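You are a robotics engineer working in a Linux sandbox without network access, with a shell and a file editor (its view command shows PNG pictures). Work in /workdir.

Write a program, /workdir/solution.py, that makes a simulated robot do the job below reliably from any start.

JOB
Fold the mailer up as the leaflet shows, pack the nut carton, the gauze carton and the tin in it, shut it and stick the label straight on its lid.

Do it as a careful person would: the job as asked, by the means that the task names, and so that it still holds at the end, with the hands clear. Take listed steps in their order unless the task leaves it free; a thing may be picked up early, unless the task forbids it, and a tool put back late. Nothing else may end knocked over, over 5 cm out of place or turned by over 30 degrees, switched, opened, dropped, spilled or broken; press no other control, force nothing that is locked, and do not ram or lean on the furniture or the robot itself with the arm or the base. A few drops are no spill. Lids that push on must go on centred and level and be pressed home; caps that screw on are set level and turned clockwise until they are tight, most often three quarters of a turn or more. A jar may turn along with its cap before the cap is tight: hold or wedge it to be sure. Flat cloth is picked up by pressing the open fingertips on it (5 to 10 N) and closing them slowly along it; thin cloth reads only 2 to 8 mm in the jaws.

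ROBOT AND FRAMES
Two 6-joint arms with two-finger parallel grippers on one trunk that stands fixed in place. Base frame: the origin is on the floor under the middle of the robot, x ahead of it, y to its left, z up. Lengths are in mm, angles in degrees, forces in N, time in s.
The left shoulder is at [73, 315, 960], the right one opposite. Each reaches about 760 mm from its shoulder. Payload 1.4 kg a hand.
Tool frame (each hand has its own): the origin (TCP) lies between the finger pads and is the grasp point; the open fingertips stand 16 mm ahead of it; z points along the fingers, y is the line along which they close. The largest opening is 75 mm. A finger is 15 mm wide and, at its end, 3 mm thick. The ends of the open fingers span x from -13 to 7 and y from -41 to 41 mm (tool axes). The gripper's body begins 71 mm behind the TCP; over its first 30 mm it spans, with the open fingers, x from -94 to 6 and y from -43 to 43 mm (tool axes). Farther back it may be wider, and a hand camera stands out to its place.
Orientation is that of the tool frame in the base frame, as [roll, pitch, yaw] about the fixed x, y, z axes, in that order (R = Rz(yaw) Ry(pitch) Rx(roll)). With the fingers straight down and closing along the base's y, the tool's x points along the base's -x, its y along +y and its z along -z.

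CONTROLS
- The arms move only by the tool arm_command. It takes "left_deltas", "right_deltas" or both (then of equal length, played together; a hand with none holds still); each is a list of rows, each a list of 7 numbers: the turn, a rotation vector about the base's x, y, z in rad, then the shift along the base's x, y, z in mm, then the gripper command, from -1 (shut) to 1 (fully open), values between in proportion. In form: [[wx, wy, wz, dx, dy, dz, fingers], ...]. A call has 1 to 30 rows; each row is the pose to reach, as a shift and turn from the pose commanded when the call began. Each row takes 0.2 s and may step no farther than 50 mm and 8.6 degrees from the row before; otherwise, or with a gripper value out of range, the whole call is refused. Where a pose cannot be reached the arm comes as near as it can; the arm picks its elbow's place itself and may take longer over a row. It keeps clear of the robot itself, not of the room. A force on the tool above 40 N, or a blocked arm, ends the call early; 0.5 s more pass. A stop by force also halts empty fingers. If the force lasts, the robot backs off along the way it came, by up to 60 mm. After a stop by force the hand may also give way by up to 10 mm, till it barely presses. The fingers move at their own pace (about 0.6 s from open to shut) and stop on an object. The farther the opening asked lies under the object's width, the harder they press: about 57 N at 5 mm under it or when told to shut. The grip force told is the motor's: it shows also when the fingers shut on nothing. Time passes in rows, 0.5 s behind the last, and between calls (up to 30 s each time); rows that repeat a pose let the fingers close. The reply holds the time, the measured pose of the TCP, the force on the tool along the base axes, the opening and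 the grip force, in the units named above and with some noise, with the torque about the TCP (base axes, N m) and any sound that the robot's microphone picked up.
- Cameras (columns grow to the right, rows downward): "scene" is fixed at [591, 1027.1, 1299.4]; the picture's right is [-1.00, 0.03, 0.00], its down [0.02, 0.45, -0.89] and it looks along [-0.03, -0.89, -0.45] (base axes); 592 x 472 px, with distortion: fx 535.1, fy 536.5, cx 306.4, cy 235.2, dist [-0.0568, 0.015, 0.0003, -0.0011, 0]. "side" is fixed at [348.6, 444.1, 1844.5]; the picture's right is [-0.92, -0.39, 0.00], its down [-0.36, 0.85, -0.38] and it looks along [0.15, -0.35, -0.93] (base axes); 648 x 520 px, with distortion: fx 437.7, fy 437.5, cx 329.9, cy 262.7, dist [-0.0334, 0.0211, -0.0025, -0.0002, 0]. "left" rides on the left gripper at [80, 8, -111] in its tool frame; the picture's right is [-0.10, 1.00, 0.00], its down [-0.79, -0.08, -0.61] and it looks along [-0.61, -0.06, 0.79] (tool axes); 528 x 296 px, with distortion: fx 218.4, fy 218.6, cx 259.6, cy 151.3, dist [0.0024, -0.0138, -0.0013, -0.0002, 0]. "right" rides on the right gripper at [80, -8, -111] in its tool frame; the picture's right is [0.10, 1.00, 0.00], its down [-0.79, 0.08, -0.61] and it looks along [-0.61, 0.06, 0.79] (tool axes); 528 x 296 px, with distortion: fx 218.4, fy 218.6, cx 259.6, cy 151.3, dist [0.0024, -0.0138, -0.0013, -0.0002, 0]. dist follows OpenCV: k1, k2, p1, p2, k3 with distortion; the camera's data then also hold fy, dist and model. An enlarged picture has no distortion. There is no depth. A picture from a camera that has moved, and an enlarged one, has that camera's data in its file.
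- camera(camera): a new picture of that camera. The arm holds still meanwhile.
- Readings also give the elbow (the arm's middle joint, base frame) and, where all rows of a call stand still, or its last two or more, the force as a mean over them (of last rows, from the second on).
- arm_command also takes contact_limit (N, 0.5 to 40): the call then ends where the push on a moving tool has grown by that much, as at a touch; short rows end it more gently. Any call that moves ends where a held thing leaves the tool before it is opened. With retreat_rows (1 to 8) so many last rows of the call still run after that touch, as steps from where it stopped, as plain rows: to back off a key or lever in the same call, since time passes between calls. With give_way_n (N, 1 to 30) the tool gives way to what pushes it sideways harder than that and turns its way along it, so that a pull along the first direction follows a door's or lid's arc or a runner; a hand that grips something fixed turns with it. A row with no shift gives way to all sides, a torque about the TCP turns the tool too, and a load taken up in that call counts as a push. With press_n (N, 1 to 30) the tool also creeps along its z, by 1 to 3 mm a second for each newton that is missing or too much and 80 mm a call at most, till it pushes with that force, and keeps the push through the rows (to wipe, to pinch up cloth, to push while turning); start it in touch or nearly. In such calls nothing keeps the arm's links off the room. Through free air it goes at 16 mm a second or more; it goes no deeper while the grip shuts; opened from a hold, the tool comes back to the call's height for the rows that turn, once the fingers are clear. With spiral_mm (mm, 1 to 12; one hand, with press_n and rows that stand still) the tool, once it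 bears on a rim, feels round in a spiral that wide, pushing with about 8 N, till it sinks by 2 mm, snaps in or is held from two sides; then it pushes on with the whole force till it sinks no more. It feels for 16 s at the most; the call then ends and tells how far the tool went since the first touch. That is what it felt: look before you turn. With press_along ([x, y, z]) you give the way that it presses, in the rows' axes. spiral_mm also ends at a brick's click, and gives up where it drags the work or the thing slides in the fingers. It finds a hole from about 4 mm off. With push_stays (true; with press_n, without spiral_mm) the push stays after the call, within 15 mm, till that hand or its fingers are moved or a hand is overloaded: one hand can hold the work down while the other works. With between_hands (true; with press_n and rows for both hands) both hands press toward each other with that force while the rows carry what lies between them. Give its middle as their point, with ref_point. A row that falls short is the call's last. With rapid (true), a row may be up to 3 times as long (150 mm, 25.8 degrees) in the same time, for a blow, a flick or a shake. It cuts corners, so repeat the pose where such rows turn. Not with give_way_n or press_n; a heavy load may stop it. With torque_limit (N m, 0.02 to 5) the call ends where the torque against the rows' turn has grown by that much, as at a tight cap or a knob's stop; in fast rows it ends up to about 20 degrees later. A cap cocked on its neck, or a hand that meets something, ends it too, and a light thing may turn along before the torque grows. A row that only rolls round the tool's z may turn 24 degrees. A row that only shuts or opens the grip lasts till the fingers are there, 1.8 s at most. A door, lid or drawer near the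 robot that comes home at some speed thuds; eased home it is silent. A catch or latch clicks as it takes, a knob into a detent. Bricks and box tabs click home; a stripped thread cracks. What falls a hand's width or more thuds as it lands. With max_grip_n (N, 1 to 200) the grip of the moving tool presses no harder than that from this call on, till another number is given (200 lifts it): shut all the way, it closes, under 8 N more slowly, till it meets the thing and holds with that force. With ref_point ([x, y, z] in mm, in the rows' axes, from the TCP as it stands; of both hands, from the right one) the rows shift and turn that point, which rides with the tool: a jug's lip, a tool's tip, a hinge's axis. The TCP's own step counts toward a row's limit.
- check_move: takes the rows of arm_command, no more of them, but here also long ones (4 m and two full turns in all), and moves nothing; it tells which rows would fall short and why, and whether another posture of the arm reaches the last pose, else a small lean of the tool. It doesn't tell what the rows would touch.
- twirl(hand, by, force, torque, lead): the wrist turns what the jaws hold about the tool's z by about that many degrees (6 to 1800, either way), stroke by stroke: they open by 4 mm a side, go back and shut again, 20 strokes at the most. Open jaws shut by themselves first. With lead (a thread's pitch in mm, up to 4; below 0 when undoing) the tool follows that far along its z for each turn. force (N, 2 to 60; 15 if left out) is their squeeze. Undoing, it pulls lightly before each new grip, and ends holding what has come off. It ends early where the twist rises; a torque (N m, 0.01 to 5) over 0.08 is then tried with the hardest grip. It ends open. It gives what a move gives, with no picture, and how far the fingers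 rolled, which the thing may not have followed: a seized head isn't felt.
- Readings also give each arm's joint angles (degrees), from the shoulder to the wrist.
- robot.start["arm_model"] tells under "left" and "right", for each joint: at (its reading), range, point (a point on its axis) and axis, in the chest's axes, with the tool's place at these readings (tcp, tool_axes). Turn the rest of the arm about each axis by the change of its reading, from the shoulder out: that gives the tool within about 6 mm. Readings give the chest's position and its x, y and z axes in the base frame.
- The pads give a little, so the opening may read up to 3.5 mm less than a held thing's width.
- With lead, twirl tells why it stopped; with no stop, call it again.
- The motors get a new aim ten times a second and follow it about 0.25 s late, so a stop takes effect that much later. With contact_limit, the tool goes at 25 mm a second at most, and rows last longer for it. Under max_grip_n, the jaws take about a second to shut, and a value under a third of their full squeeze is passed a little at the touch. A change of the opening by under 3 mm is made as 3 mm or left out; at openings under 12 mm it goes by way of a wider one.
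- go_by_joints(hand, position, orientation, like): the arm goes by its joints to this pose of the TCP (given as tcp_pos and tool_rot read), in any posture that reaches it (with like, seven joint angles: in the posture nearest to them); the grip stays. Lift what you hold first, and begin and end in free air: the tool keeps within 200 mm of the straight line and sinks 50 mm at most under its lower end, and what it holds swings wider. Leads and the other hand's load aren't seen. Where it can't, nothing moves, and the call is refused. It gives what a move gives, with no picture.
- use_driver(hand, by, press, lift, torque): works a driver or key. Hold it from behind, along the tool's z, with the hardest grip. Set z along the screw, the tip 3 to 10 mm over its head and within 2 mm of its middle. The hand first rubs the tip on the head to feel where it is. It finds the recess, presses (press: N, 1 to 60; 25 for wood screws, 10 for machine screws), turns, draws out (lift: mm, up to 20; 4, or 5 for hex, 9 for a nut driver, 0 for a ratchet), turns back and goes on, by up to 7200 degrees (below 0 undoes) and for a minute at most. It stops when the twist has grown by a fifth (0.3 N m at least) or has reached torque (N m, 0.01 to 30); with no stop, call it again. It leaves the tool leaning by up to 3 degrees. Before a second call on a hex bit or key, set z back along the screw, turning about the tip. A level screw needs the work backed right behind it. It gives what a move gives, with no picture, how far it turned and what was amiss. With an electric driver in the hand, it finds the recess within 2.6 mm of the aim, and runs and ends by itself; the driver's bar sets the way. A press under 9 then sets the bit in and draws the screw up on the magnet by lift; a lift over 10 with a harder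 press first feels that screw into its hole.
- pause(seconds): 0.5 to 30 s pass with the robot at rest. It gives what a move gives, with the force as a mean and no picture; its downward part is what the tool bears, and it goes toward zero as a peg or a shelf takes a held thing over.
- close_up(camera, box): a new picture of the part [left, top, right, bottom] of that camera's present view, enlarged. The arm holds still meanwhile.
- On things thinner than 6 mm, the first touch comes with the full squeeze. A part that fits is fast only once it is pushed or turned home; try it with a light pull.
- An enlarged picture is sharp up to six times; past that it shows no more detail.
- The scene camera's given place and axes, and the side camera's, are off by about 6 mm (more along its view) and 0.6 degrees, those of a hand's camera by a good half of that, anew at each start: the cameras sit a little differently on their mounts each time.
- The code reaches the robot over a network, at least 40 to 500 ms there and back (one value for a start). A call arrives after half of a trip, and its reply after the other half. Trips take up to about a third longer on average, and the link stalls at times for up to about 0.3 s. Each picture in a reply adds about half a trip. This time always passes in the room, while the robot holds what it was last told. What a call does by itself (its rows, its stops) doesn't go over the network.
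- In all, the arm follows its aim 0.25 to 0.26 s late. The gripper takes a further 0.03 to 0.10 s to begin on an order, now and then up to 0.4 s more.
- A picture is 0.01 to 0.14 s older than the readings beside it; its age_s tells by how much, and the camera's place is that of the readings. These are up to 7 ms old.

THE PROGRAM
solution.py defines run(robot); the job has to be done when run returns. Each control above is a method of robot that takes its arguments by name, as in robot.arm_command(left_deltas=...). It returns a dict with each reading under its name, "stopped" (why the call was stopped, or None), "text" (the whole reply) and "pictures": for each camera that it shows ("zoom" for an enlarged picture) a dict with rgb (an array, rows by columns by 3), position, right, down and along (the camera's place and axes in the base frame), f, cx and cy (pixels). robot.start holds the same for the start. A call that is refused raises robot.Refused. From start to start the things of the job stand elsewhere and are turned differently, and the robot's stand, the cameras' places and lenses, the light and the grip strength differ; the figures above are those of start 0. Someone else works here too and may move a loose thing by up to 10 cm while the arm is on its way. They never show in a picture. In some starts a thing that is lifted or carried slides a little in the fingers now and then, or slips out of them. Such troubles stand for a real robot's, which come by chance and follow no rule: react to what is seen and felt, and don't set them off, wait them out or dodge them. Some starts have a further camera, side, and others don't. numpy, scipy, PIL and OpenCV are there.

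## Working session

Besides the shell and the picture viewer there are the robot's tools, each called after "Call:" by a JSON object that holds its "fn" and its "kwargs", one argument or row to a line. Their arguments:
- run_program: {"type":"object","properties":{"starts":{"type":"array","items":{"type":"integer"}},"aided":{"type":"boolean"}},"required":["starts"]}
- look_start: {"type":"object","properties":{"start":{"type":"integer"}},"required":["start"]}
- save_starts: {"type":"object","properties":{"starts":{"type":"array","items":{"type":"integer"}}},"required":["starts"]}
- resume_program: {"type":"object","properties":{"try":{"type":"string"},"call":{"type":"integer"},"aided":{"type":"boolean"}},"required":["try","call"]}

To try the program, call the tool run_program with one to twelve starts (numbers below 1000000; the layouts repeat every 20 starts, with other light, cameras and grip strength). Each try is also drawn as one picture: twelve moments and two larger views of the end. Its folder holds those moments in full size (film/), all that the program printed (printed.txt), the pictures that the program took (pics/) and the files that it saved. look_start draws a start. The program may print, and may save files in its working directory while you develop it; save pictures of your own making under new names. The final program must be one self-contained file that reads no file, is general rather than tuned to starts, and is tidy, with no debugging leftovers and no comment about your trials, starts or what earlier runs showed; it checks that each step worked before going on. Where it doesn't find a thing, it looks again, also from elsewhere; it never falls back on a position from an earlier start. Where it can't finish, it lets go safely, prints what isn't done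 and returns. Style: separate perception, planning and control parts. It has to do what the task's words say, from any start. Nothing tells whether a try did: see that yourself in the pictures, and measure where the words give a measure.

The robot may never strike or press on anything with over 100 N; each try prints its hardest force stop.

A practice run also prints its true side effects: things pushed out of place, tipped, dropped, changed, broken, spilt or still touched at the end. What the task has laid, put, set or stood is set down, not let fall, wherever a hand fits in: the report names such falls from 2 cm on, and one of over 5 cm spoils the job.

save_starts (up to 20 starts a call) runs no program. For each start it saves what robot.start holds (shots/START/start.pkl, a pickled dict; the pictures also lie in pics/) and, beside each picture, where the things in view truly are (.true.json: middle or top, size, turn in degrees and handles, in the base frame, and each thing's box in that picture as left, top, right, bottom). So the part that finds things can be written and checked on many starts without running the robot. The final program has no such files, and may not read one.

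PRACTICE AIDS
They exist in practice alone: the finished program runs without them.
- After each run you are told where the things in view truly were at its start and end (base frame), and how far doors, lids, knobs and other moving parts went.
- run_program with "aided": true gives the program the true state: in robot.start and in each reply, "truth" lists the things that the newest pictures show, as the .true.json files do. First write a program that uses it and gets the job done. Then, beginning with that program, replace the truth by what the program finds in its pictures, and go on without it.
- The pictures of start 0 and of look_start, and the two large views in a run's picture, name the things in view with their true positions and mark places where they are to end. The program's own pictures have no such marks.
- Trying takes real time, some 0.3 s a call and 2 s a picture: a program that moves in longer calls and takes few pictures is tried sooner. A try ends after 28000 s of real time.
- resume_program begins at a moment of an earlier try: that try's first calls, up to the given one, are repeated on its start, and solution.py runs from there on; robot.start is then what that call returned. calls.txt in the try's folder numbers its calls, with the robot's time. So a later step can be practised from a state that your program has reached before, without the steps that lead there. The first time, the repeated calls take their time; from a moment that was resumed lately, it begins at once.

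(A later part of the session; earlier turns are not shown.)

View /tmp/m.jpg

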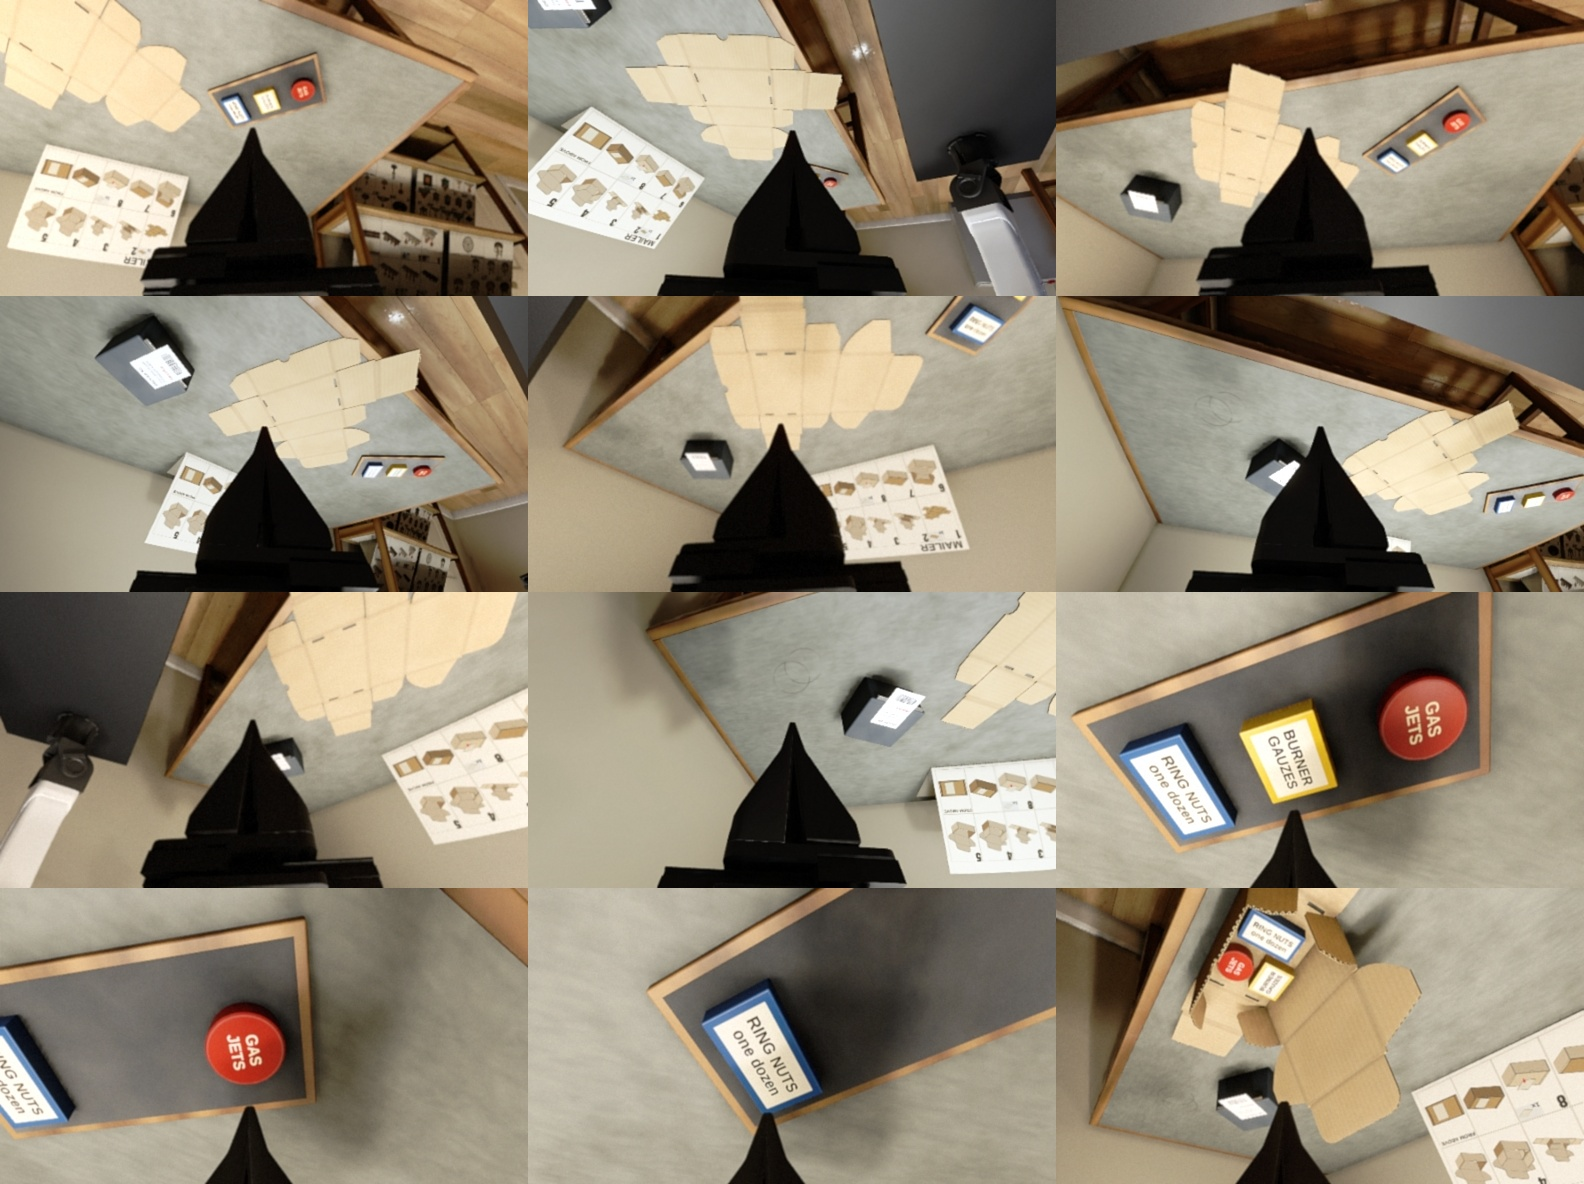

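```bash
cd /workdir && cat >> src/see.py <<'E'


def rectangle(width, length):
    return vec((-1, -1), (1, -1), (1, 1), (-1, 1)) * (width / 2, length / 2)


class Looks:
    """A thing's looks: weights on the logarithms of red, green and blue, with an offset, that tell its body's hue; the
    outline and height of its body, the size of its white patch, and the yaws that differ."""

    def __init__(self, hue, body, height, patch, yaws):
        self.hue, self.body, self.height, self.patch, self.yaws = vec(*hue), body, height, rectangle(*patch), yaws

    def marks(self, colour):
        """How much each colour has the body's hue, and how white it is."""
        hue = np.log(colour + 0.1) @ self.hue[:3] + self.hue[3]
        return [np.float32(np.clip(mark, 0, 1)) for mark in (hue / 0.3, (colour.min(-1) - 0.75) / 0.6)]

    def stencils(self, yaw, foot, cell, half):
        """Weights for the two marks on a map of its top's plane, on which its foot shows shifted this far."""
        def drawn(points):
            canvas = np.zeros((2 * half + 1,) * 2, np.uint8)
            hull = cv2.convexHull(np.round(16 * (points[:, ::-1] / cell + half)).astype(np.int32))
            return cv2.fillConvexPoly(canvas, hull, 1, shift=4)

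        def contrast(area, filled, width):
            ring = (cv2.distanceTransform(1 - filled, cv2.DIST_L2, 3) * cell < width) - filled
            return np.float32(area / area.sum() - ring / ring.sum())
        top, patch = (outline @ rot(UP, yaw)[:2, :2].T for outline in (self.body, self.patch))
        body, patch = drawn(np.vstack([top, top + foot])), drawn(patch)
        return contrast(body > patch, body, 8), contrast(patch, patch, 4.5) * self.patch.any()


THINGS = {'gauze carton': Looks((-2, 3, -1, -0.1), rectangle(52, 44), ITEM_HEIGHT, (45, 34), range(0, 180, 10)),
          'nut carton': Looks((-1, 0, 1, -0.15), rectangle(42, 72), ITEM_HEIGHT, (32, 62), range(0, 180, 10)),
          'tin': Looks((1, -2, 1, -0.35), cv2.ellipse2Poly((0, 0), (240, 240), 0, 0, 360, 10) / 10, ITEM_HEIGHT, (0, 0), (0,)),
          'label': Looks((0, -1, 0, 0), rectangle(76, 70) + (0, 20), 0, (60, 85), range(-175, 0, 10))}


def match_thing(view, name, plane, reach, cell, yaws):
    """The pose of a thing's top, in this plane and within this reach of its origin, that matches the view best, with
    how well its body's hue and its white patch show there."""
    looks = THINGS[name]
    half = int((np.linalg.norm(np.vstack([looks.body, looks.patch]), axis=1).max() + 22) / cell)
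    n = int(reach / cell) + half
    spots = np.dstack([*np.mgrid[-n:n + 1, -n:n + 1] * cell, np.zeros((2 * n + 1,) * 2)])
    pixels, shown = view.sees(apply(plane, spots))
    marks = [mark * shown for mark in looks.marks(sample(view.colour, pixels))]
    eye, best = apply(inverse(plane), view.pose[:3, 3]), (-np.inf,)
    foot = np.clip(eye[:2] * looks.height / (abs(eye[2]) + looks.height), -18, 18) * (reach < 100)
    for yaw in yaws:
        hue, white = (cv2.matchTemplate(*pair, cv2.TM_CCORR) for pair in zip(marks, looks.stencils(yaw, foot, cell, half)))
        merit = hue + white * np.minimum(4 * hue, 1) if looks.height else white * np.clip(2 * hue + 0.7, 0.7, 1)
        i, j = np.unravel_index(merit.argmax(), merit.shape)
        if merit[i, j] > best[0]:
            best = merit[i, j], plane @ frame(rot(UP, yaw), spots[i + half, j + half])
    return best


def find_thing(view, name, plane, reach, rises=(0,)):
    """How well a thing shows, and the pose of its top, which lies in this plane or at one of these rises over it."""
    _, rough = match_thing(view, name, plane, reach, 2.5, THINGS[name].yaws)
    sight = view.pose[:3, 3] - rough[:3, 3]
    planes = [frame(p=sight * rise / (sight @ rough[:3, 2])) @ rough for rise in rises]
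    yaws = np.arange(-8, 8.1, 1) if len(THINGS[name].yaws) > 1 else (0,)
    return max((match_thing(view, name, plane, 12, 0.5, yaws) for plane in planes), key=lambda match: match[0])
E
./mk.sh < /tmp/full.py; cat > /tmp/th.py <<'E'
from lib import *
T=pickle.load(open('truths.pkl','rb'))
for N in (20,21,22,23,26,28,31,39):
    w,vs=reload(load(f'runs/075_start{N}/views.pkl')[0]);w.x,w.cov,w.palettes=pickle.load(open(f'/tmp/sv{N}.pkl','rb'))
    vs=[w.adopt(v) for v in vs[:8]];off=w.x[:2]-T[N%20]['mailer']['centre'][:2];t=time.time()
    for n in THINGS:
        tr=T[N%20][n];out=[]
        for v in vs:
            if (v.camera=='right')!=(n=='label'): continue
            s,P=find_thing(v,n,flat_frame(480,300*SIDE[v.camera],0,LABEL_LEVEL if n=='label' else TABLE+27),330)
            e=P[:2,3]-off-tr['centre'][:2]
            out.append(f"{s:.2f}"+(f"({e[0]:.0f},{e[1]:.0f},{wrap(yaw_of(P)-tr['yaw']-90*(n=='nut carton'),180)*(n!='tin'):.0f})" if np.linalg.norm(e)<40 else 'X'))
        print(N,n[:3],*out,end=' | ')
    print(round(time.time()-t))
E
python3 - < /tmp/th.py
```

```text
20 gau 0.84(-1,-3,1) 0.88(-3,-4,1) 0.75(0,-4,-4) 0.00X | 20 nut 1.43(0,-4,0) 1.36(-1,-6,0) 0.00X 0.00X | 20 tin 0.60(1,-2,-0) 0.55(-4,-4,-0) 0.64(-2,-4,-0) 0.00X | 20 lab 0.48X 0.59(2,4,0) 0.54(0,4,0) 0.50(2,2,0) | 2
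21 gau 1.00(-1,-4,-1) 0.87(0,-4,1) 1.14(0,-4,1) 0.00X | 21 nut 1.31(-2,-4,0) 1.27(-2,-4,1) 1.42(-1,-4,0) 0.00X | 21 tin 0.72(3,-4,-0) 0.71(3,-3,-0) 0.00X 0.00X | 21 lab 0.48X 0.59(-0,4,0) 0.51(-2,3,0) 0.55(-1,3,0) | 2
22 gau 1.31(4,-2,-1) 1.10(3,-3,0) 0.02X 0.00X | 22 nut 1.43(3,-3,-1) 1.20(2,-5,0) 0.05X 0.00X | 22 tin 0.62(7,0,0) 0.70(6,-2,0) 0.00X 0.00X | 22 lab 0.47X 0.76(-2,4,-1) 0.22X 0.52(-4,3,0) | 2
23 gau 0.78(1,-3,-3) 0.02X 0.98(0,-3,0) 0.01(-4,-9,15) | 23 nut 1.51(1,-3,0) 0.68(1,-2,2) 1.26(2,-3,-1) 0.00X | 23 tin 0.61(3,-4,-0) 0.00X 0.62(1,-3,-0) 0.59(-1,-4,-0) | 23 lab 0.37X 0.47X 0.57(-0,2,-1) 0.52(1,2,-1) | 2
26 gau 1.00(-2,-2,0) 0.81(-2,-1,-1) 0.39(-2,-3,0) 0.09X | 26 nut 1.51(-4,-1,0) 0.49(14,12,-87) 1.55(-4,-2,1) 0.00X | 26 tin 0.00X 0.57(-0,-4,-0) 0.00X 0.00X | 26 lab 0.36X 0.58(3,4,1) 0.59(1,4,1) 0.55(3,3,1) | 2
28 gau 0.50(-0,-4,-2) 0.59(-6,-12,86) 0.14X 0.00X | 28 nut 1.22(-1,-4,0) 1.13(-3,-5,1) 1.40(-2,-4,0) 0.00X | 28 tin 0.55(1,-3,-0) 0.48(-2,-6,-0) 0.00X 0.00X | 28 lab 0.43X 0.56(-1,2,0) 0.20X 0.47(-0,1,0) | 2
31 gau 1.05(8,-4,-1) 0.52(7,-3,2) 1.26(8,-6,-1) 0.36X | 31 nut 1.27(6,-4,-2) 0.00X 1.49(6,-6,-2) 1.38(5,-6,-2) | 31 tin 0.73(12,-3,-0) 0.72(11,-4,-0) 0.25(11,-5,-0) 0.00X | 31 lab 0.42X 0.35X 0.63(-8,3,-2) 0.86(-9,5,-1) | 2
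39 gau 0.89(-2,-3,0) 1.00(-1,-3,0) 0.01X 0.00X | 39 nut 1.42(-3,-3,0) 1.22(-4,-3,0) 0.14(-3,-3,2) 0.00X | 39 tin 0.05(-2,-3,-0) 0.67(1,-4,-0) 0.00X 0.00X | 39 lab 0.48X 0.84(3,3,-0) 0.26X 0.49(2,2,-0) | 2
```

```bash
cd /workdir && python3 - <<'E'
from lib import *
np.set_printoptions(precision=2)
T=pickle.load(open('truths.pkl','rb'));ims=[]
for N in (20,21,22,23,26,28,31,39):
    w,vs=reload(load(f'runs/075_start{N}/views.pkl')[0]);w.x,w.cov,w.palettes=pickle.load(open(f'/tmp/sv{N}.pkl','rb'))
    vs=[w.adopt(v) for v in vs[:8]];off=w.x[:2]-T[N%20]['mailer']['centre'][:2]
    tr=T[N%20]['label'];P=flat_frame(*(tr['centre'][:2]+off),tr['yaw'],LABEL_LEVEL)
    g=np.dstack([*np.mgrid[-80:80,-70:130],np.zeros((160,200))])
    for v in vs[3],vs[7],vs[2]:
        px,sh=v.sees(apply(P,g));c=sample(v.colour,px);ims.append(np.uint8(np.clip(c*120,0,255)*sh[...,None]))
        if v.camera=='right': print(N,np.median(c[28:42,70:150].reshape(-1,3),0),np.median(c[60:100,40:100].reshape(-1,3),0),end='')
    print()
sheet(ims,cols=6,size=(200,160))
E
```

```text
20 [0.67 0.71 0.79] [1.37 1.39 1.43]20 [0.81 0.85 0.94] [1.56 1.59 1.62]
21 [0.7  0.74 0.84] [1.65 1.68 1.87]21 [0.74 0.77 0.88] [1.66 1.69 1.88]
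22 [0.76 0.8  0.9 ] [1.6  1.61 1.73]22 [0.75 0.79 0.88] [1.76 1.79 1.96]
23 [0.66 0.69 0.78] [0.69 0.73 0.84]23 [0.84 0.88 0.99] [1.66 1.67 1.71]
26 [0.78 0.81 0.92] [1.6 1.6 1.8]26 [0.76 0.78 0.88] [1.57 1.57 1.77]
28 [0.74 0.77 0.84] [1.38 1.39 1.47]28 [0.79 0.82 0.89] [1.42 1.41 1.49]
31 [0.87 0.87 0.87] [0.87 0.87 0.87]31 [0.72 0.75 0.86] [1.42 1.42 1.49]
39 [0.76 0.79 0.89] [1.44 1.5  1.67]39 [0.8  0.82 0.92] [1.51 1.6  1.8 ]
```

View /tmp/m.jpg

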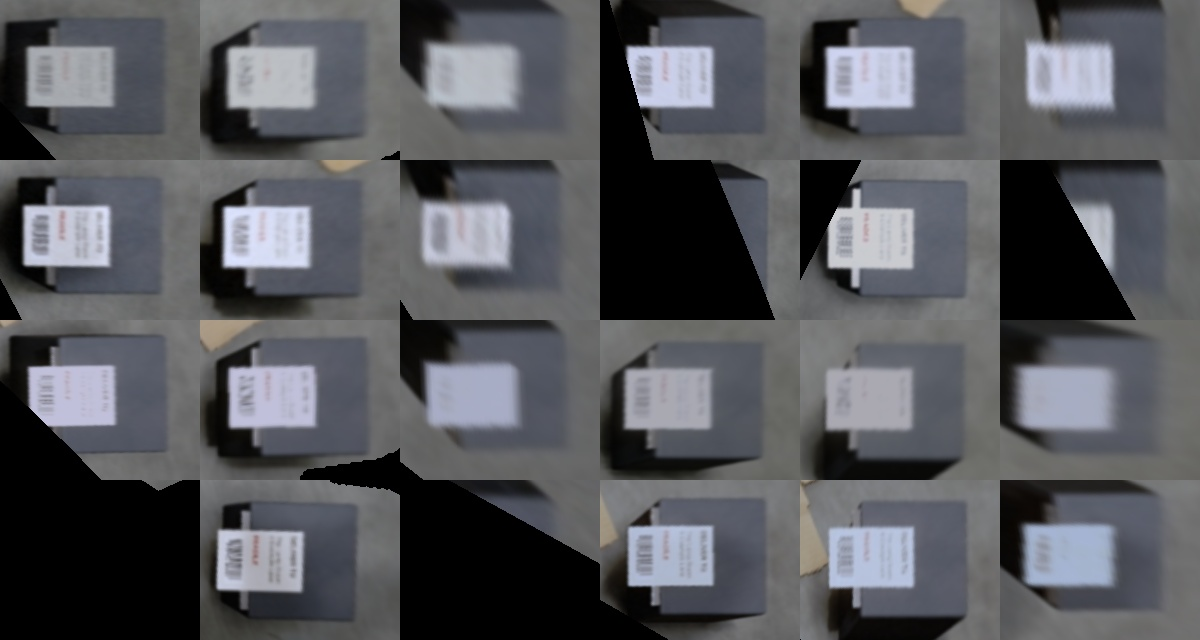

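```bash
cd /workdir && python3 - <<'E'
exec(open('/tmp/sub.py').read())
s=open('src/see.py').read();s=s[:s.index('def rectangle')]+'''def rectangle(width, length):
    return vec((-1, -1), (1, -1), (1, 1), (-1, 1)) * (width / 2, length / 2)


class Looks:
    """A thing's looks: a white patch of this size amid a hue, which weights on the logarithms of red, green and blue
    and an offset tell. The hue fills a body of this outline and height; one without height is a mere surround."""

    def __init__(self, patch, hue, outline, height, yaws):
        self.patch, self.hue, self.outline, self.height, self.yaws = rectangle(*patch), vec(*hue), outline, height, yaws

    def marks(self, colour):
        """How much each colour has the hue, and how white it is."""
        hue = np.log(colour + 0.1) @ self.hue[:3] + self.hue[3]
        return [np.float32(np.clip(mark, 0, 1)) for mark in (hue / 0.3, (colour.min(-1) - 0.9) / 0.4)]

    def stencils(self, yaw, foot, cell, half):
        """Weights for the two marks on a map of the top's plane, on which the foot shows shifted this far."""
        def drawn(points):
            hull = cv2.convexHull(np.round(16 * (points[:, ::-1] / cell + half)).astype(np.int32))
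            return cv2.fillConvexPoly(np.zeros((2 * half + 1,) * 2, np.uint8), hull, 1, shift=4)

        def contrast(area, whole, width):
            ring = (cv2.distanceTransform(1 - whole, cv2.DIST_L2, 3) * cell < width) > whole
            return np.float32(area / area.sum() - ring / max(ring.sum(), 1))
        top, patch = (outline @ rot(UP, yaw)[:2, :2].T for outline in (self.outline, self.patch))
        body, patch = drawn(np.vstack([top, top + foot])), drawn(patch)
        return contrast(body > patch, body, self.height / 2), contrast(patch, patch, 4.5) * self.patch.any()


THINGS = {'gauze carton': Looks((45, 34), (-2, 3, -1, -0.1), rectangle(52, 44), ITEM_HEIGHT, range(0, 180, 10)),
          'nut carton': Looks((32, 62), (-1, 0, 1, -0.15), rectangle(42, 72), ITEM_HEIGHT, range(0, 180, 10)),
          'tin': Looks((0, 0), (1, -2, 1, -0.35), cv2.ellipse2Poly((0, 0), (240, 240), 0, 0, 360, 10) / 10, ITEM_HEIGHT, (0,)),
          'label': Looks((60, 85), (0, 0, -1.5, 0.5), rectangle(104, 129), 0, range(-175, 0, 10))}


def match_thing(view, name, plane, reach, cell, yaws):
    """How well a thing shows at best with its top in this plane, within this reach of the origin, and in what pose."""
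    looks = THINGS[name]
    half = int((np.linalg.norm(looks.outline, axis=1).max() + 1.4 * looks.height) / cell)
    n = int(reach / cell) + half
    spots = np.dstack([*np.mgrid[-n:n + 1, -n:n + 1] * cell, np.zeros((2 * n + 1,) * 2)])
    pixels, shown = view.sees(apply(plane, spots))
    marks = [mark * shown for mark in looks.marks(sample(view.colour, pixels))]
    eye, best = apply(inverse(plane), view.pose[:3, 3]), (-np.inf,)
    foot = np.clip(eye[:2] * looks.height / (abs(eye[2]) + looks.height), -18, 18) * (reach < 100)
    for yaw in yaws:
        hue, white = (cv2.matchTemplate(*pair, cv2.TM_CCORR) for pair in zip(marks, looks.stencils(yaw, foot, cell, half)))
        merit = np.maximum(hue, 0) * (bool(looks.height) + white)
        i, j = np.unravel_index(merit.argmax(), merit.shape)
        if merit[i, j] > best[0]:
            best = merit[i, j], plane @ frame(rot(UP, yaw), spots[i + half, j + half])
    return best


def find_thing(views, name, plane, reach, rises=(0,)):
    """How well a thing shows in the best of these views, and the pose of its top, which lies within this reach of the
    plane's origin and at one of these rises over it."""
    yaws, matches = THINGS[name].yaws, []
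    for view in views:
        _, rough = match_thing(view, name, plane, reach, 2.5, yaws)
        sight = view.pose[:3, 3] - rough[:3, 3]
        matches += [match_thing(view, name, frame(p=sight * rise / (sight @ rough[:3, 2])) @ rough, 12, 0.5,
                                range(-8, 9) if len(yaws) > 1 else yaws) for rise in rises]
    return max(matches, key=lambda match: match[0])
'''
open('src/see.py','w').write(s)
E
./mk.sh < /tmp/full.py; sed -i 's/find_thing(v,/find_thing([v],/; /v.camera==.right/d; s/300\*SIDE\[v.camera\]/(-300 if n=="label" else 300)/; s/out.append(f"{s:.2f}"+/s>.08 and out.append(f"{s:.2f}"+/' /tmp/th.py; python3 - < /tmp/th.py; python3 - <<'E'
from lib import *
for d in load('runs/076_start28/views.pkl'):
    if d['tag'].startswith('locate') or d['tag'] in('look24','look25','look26','look27','look28','look30'):
        w,vs=reload(d);off=w.x[:2]-d['mailer']['centre'][:2];o=[]
        for n in ITEMS:
            tr=d['truth'][n]
            for v in vs:
              for z in ((27,17) if 'loc' in d['tag'] else (20,)):
                s,P=find_thing([v],n,flat_frame(*(tr['centre'][:2] if 'loc' in d['tag'] else w.x[:2]),0,TABLE+z),90);e=P[:2,3]-off-tr['centre'][:2]
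                o.append(f"{n[0]}{v.camera[:2]}{z} {s:.2f}"+(f"({e[0]:.0f},{e[1]:.0f},{wrap(yaw_of(P)-tr['yaw']-90*(n=='nut carton'),180)*(n!='tin'):.0f})" if np.linalg.norm(e)<40 else 'X'))
        print(d['tag'],*o)
E
```

```text
20 gau 0.42(-1,-3,1) 0.49(-2,-4,1) 0.16(-7,-12,89) 0.36(-1,-4,-1) 0.35(-11,-13,79) | 20 nut 1.18(0,-4,1) 0.47(-4,-11,6) 1.08(-1,-5,0) 0.67(-7,-13,4) 0.66(-8,-19,3) | 20 tin 0.60(1,-2,-0) 0.55(-4,-4,-0) 0.20(-7,-15,-0) 0.64(-2,-4,-0) 0.38(-9,-14,-0) | 20 lab 0.31X 0.43X 0.66(2,3,-2) 0.88(2,4,0) 0.66(3,4,0) 0.77(0,3,0) 0.35X 0.80(2,2,0) | 3
21 gau 0.50(0,-5,-1) 0.43(0,-4,1) 0.31(-1,-13,-82) 0.84(0,-4,1) 0.48(-2,-18,88) | 21 nut 1.01(-1,-4,0) 1.03(-1,-4,1) 0.78(-2,-10,-3) 1.19(-1,-4,0) 0.73(-6,-16,-5) | 21 tin 0.72(3,-4,-0) 0.71(3,-3,-0) 0.13(-14,-27,-0) 0.24(-11,-23,-0) | 21 lab 0.28X 0.30X 0.68(-2,4,1) 0.62(-0,4,0) 0.51(-1,0,1) 0.65(-2,3,0) 0.35X 0.84(-1,3,0) | 3
22 gau 0.97(5,-1,-1) 0.20(5,-3,-5) 0.69(4,-3,0) 0.41(7,-9,87) 0.41(1,-9,-4) | 22 nut 1.16(3,-2,-1) 0.91(2,-4,0) 0.45(1,-9,-3) 0.39(-0,-13,-2) | 22 tin 0.62(7,0,0) 0.63(6,-4,0) 0.70(6,-2,0) 0.58(4,-9,0) 0.34(16,-21,0) | 22 lab 0.26X 0.42X 0.69(-5,5,-1) 0.87(-4,4,0) 0.47(-4,9,2) 0.27X 0.37X 0.79(-4,3,0) | 3
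23 gau 0.39(1,-3,-3) 0.24(6,-10,-83) 0.42(2,-9,-90) 0.62(1,-3,0) 0.62(-1,-7,-9) | 23 nut 1.31(1,-3,0) 0.15(-4,-2,-1) 0.54(2,-3,3) 0.61(-2,-5,-3) 0.83(2,-3,0) 0.59(-1,-11,-6) | 23 tin 0.61(3,-4,-0) 0.62(2,-1,-0) 0.59(0,-2,-0) 0.62(1,-3,-0) 0.54(-3,-8,-0) 0.59(-1,-4,-0) | 23 lab 0.26X 0.36X 0.28X 0.42X 0.58(0,4,-2) 0.87(-0,2,-1) 0.45(-2,7,1) 0.64(1,2,-1) | 3
26 gau 0.66(-3,-3,0) 0.40(-1,-11,-88) 0.44(-2,-2,-1) 0.56(-0,-12,-88) 0.28(-2,-3,0) 0.23(-2,-14,-88) 0.08X | 26 nut 1.26(-4,-1,0) 0.37(16,12,-85) 0.39(-7,-6,-1) 1.31(-4,-2,1) 0.64(-6,-10,-3) | 26 tin 0.67(-1,-3,-0) 0.57(-0,-4,-0) 0.75(-2,-4,-0) 0.65(-1,-8,-0) | 26 lab 0.22X 0.23X 0.72(2,4,1) 0.70(3,4,1) 0.73(4,4,1) 0.90(1,4,1) 0.32X 0.84(3,3,1) | 3
28 gau 0.26(0,-4,-2) 0.30(-5,-12,86) 0.32(-7,-8,88) 0.53(-7,-16,4) | 28 nut 0.91(0,-3,1) 0.83(-2,-4,-1) 0.34(-6,-8,6) 1.17(-1,-3,0) 0.72(-8,-11,4) | 28 tin 0.55(1,-3,-0) 0.21(-7,-17,-0) 0.48(-2,-6,-0) 0.41(-6,-14,-0) 0.37(-7,-22,-0) | 28 lab 0.30X 0.42X 0.68(-3,5,-1) 0.89(-1,2,0) 0.76(-1,3,-1) 0.21X 0.38X 0.78(0,2,0) | 3
31 gau 0.65(8,-4,-1) 0.27(7,-4,-1) 0.36(-1,-11,-86) 0.97(9,-5,-1) 0.59(-1,-9,-88) 0.16X | 31 nut 0.97(6,-5,-2) 0.18(2,-13,-5) 1.05(3,-9,-1) 1.24(6,-6,-2) 1.00(-1,-13,-1) 0.96(5,-6,-2) | 31 tin 0.73(12,-3,-0) 0.72(11,-4,-0) 0.25(5,-11,-0) 0.25(11,-5,-0) 0.25(-1,-27,-0) | 31 lab 0.39X 0.37X 0.34X 0.43X 0.45(-13,4,-7) 0.91(-9,4,-2) 0.80(-10,6,-1) 0.89(-9,5,-1) | 3
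39 gau 0.55(-2,-3,0) 0.36(-0,-12,87) 0.72(-1,-3,1) 0.57(0,-11,85) 0.57(-1,-19,84) | 39 nut 1.14(-3,-3,0) 0.12(-5,-7,0) 0.90(-3,-3,0) 0.30(2,-7,-1) 0.13(-3,-2,2) 0.49(-4,-14,-4) | 39 tin 0.56(-2,-9,-0) 0.67(1,-4,-0) 0.56(-3,-12,-0) 0.52(-4,-17,-0) | 39 lab 0.28X 0.37X 0.86(1,5,-0) 0.88(3,4,1) 0.80(3,4,-0) 0.24X 0.34X 0.76(2,2,-0) | 3
look24 gle20 0.01X gri20 0.01X gsc20 0.04X gsi20 0.00X tle20 0.00X tri20 0.00X tsc20 0.00X tsi20 0.00X nle20 0.00X nri20 0.00X nsc20 0.00X nsi20 0.00X
locate gauze carton gle27 1.18(-1,-3,0) gle17 1.24(6,-1,0) tle27 0.53(1,-1,-0) tle17 0.57(3,3,-0) nle27 1.19(-1,-2,1) nle17 1.23(8,-3,1)
look25 gle20 0.53(-1,1,1) gri20 0.57(1,2,0) gsc20 0.72(-1,10,4) gsi20 0.09(2,2,0) tle20 0.00X tri20 0.00X tsc20 0.00X tsi20 0.00X nle20 0.00X nri20 0.00X nsc20 0.00X nsi20 0.00X
locate tin gle27 0.00X gle17 0.00X tle27 0.70(0,-2,-0) tle17 0.76(6,1,-0) nle27 0.73(-1,-2,1) nle17 0.81(10,-4,0)
look26 gle20 0.45(-1,1,0) gri20 0.34(0,0,0) gsc20 0.63(-2,12,2) gsi20 0.09(2,2,0) tle20 0.39(2,-0,0) tri20 0.29(2,4,0) tsc20 0.12(2,4,0) tsi20 0.02(-6,-10,0) nle20 0.00X nri20 0.00X nsc20 0.00X nsi20 0.00X
locate nut carton gle27 0.00X gle17 0.00X tle27 0.00X tle17 0.00X nle27 1.15(-1,-2,1) nle17 1.16(6,-0,0)
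look27 gle20 0.40(-1,2,0) gri20 0.42(2,2,0) gsc20 0.47(-0,0,1) gsi20 0.08(2,2,-3) tle20 0.36(2,1,0) tri20 0.29(3,3,0) tsc20 0.12(2,2,0) tsi20 0.02(-7,-11,0) nle20 0.67(-0,0,0) nri20 0.49(2,0,0) nsc20 0.09(14,-13,-80) nsi20 0.00X
look28 gri20 0.38(-2,0,0) gsc20 0.49(-3,-1,2) gsi20 0.01(-0,-3,-1) tri20 0.25(0,4,0) tsc20 0.00X tsi20 0.00X nri20 0.37(-2,-1,0) nsc20 0.06(-4,-1,3) nsi20 0.00X
look30 gri20 0.38(2,1,0) gsc20 0.43(0,-3,3) gsi20 0.03(2,0,-1) tri20 0.19(2,-2,0) tsc20 0.00X tsi20 0.00X nri20 0.31(-2,-1,0) nsc20 0.03(30,16,85) nsi20 0.00X
```

```bash
cd /workdir && python3 - <<'E'
exec(open('/tmp/sub.py').read())
sub('see'," * (reach < 100)","")
put('see','find_thing','''
def find_thing(views, name, plane, reach, least=None):
    """The pose in which a thing stands on this plane, within this reach of its origin; None if it does not show."""
    looks, matches = THINGS[name], []
    for view in views:
        top = plane @ frame(p=looks.height * UP)
        top[:3, 3] = match_thing(view, name, top, reach, 2.5, looks.yaws)[1][:3, 3]
        top = match_thing(view, name, top, min(reach, 20), 1.5, looks.yaws)[1]
        matches.append(match_thing(view, name, top, 4, 0.5, range(-7, 8) if len(looks.yaws) > 1 else (0,)))
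    merit, top = max(matches, key=lambda match: match[0])
    return top @ frame(p=-looks.height * UP) if merit > (least or (0.2 if looks.height else 0.55)) else None
''')
E
./mk.sh < /tmp/full.py
python3 - <<'E'
from lib import *
ims=[]
for d in load('runs/076_start28/views.pkl'):
    if d['tag'].startswith('look'): last=d['tag']
    if d['tag']=='approach':
        w,vs=reload(d);o=[];x=w.x.copy()
        for jog in (0,0,0),(15,10,0),(-40,30,10):
            w.x=x.copy();w.x[[0,1,5]]+=jog
            o.append(' '.join(f'{v.camera[:2]}{a/max(n,1):.2f}/{n:.0f}' for v in vs for a,n in [likeness(w,[v],slack=2.5).sum(1)]))
        print(globals().get('last'),*o,sep=' | ');ims.append(vs[0].rgb)
sheet(ims[8:],cols=5,size=(300,168))
E
```

```text
None | le0.57/308 | le-0.15/323 | le-0.18/236
None | ri0.57/322 | ri-0.09/353 | ri-0.16/253
look1 | le0.57/333 | le-0.17/338 | le-0.22/263
look1 | ri0.60/262 | ri-0.01/271 | ri-0.25/187
look2 | le0.56/341 | le-0.15/333 | le-0.29/280
look2 | ri0.61/283 | ri-0.12/321 | ri-0.17/217
look3 | le0.56/289 | le-0.16/322 | le-0.29/259
look3 | ri0.62/224 | ri-0.02/239 | ri-0.20/188
look4 | le0.57/282 | le-0.18/291 | le-0.27/256
look4 | ri0.62/224 | ri-0.04/232 | ri-0.18/187
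look5 | le0.57/290 | le-0.20/291 | le-0.26/251
look5 | ri0.62/235 | ri0.00/257 | ri-0.12/178
look6 | ri0.61/191 | ri-0.00/196 | ri-0.25/146
look7 | ri0.62/130 | ri-0.19/141 | ri-0.14/167
look8 | ri0.60/316 | ri-0.10/315 | ri-0.12/305
look8 | le0.53/127 | le0.17/139 | le0.17/153
look9 | ri0.61/206 | ri-0.08/197 | ri-0.23/224
look9 | le0.52/20 | le0.06/37 | le-0.21/41
look10 | ri0.59/285 | ri-0.12/267 | ri-0.04/241
look11 | le0.60/269 | le-0.10/302 | le0.00/318
look13 | ri0.50/135 | ri0.16/154 | ri0.06/133
look14 | le0.62/138 | le-0.34/163 | le-0.28/56
look15 | le0.25/230 | le-0.18/253 | le-0.14/185
look15 | le0.15/235 | le-0.18/252 | le-0.14/184
look17 | le0.52/318 | le-0.03/284 | le0.12/348
look19 | ri0.61/176 | ri-0.23/165 | ri-0.21/95
look20 | ri0.61/291 | ri0.09/329 | ri-0.08/249
look21 | ri-0.02/277 | ri0.00/285 | ri-0.13/155
look21 | ri-0.03/282 | ri-0.00/288 | ri-0.16/154
look22 | ri-0.01/252 | ri0.09/257 | ri-0.16/129
look22 | ri-0.01/252 | ri0.11/258 | ri-0.14/127
look27 | le0.54/277 | le-0.03/255 | le0.10/283
look28 | ri0.61/110 | ri-0.18/124 | ri-0.18/32
look29 | ri0.50/204 | ri-0.04/204 | ri-0.10/103
look30 | ri0.48/211 | ri-0.02/200 | ri-0.10/102
look32 | ri0.53/245 | ri0.10/265 | ri-0.04/250
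look33 | le0.56/299 | le0.05/334 | le-0.02/264
```

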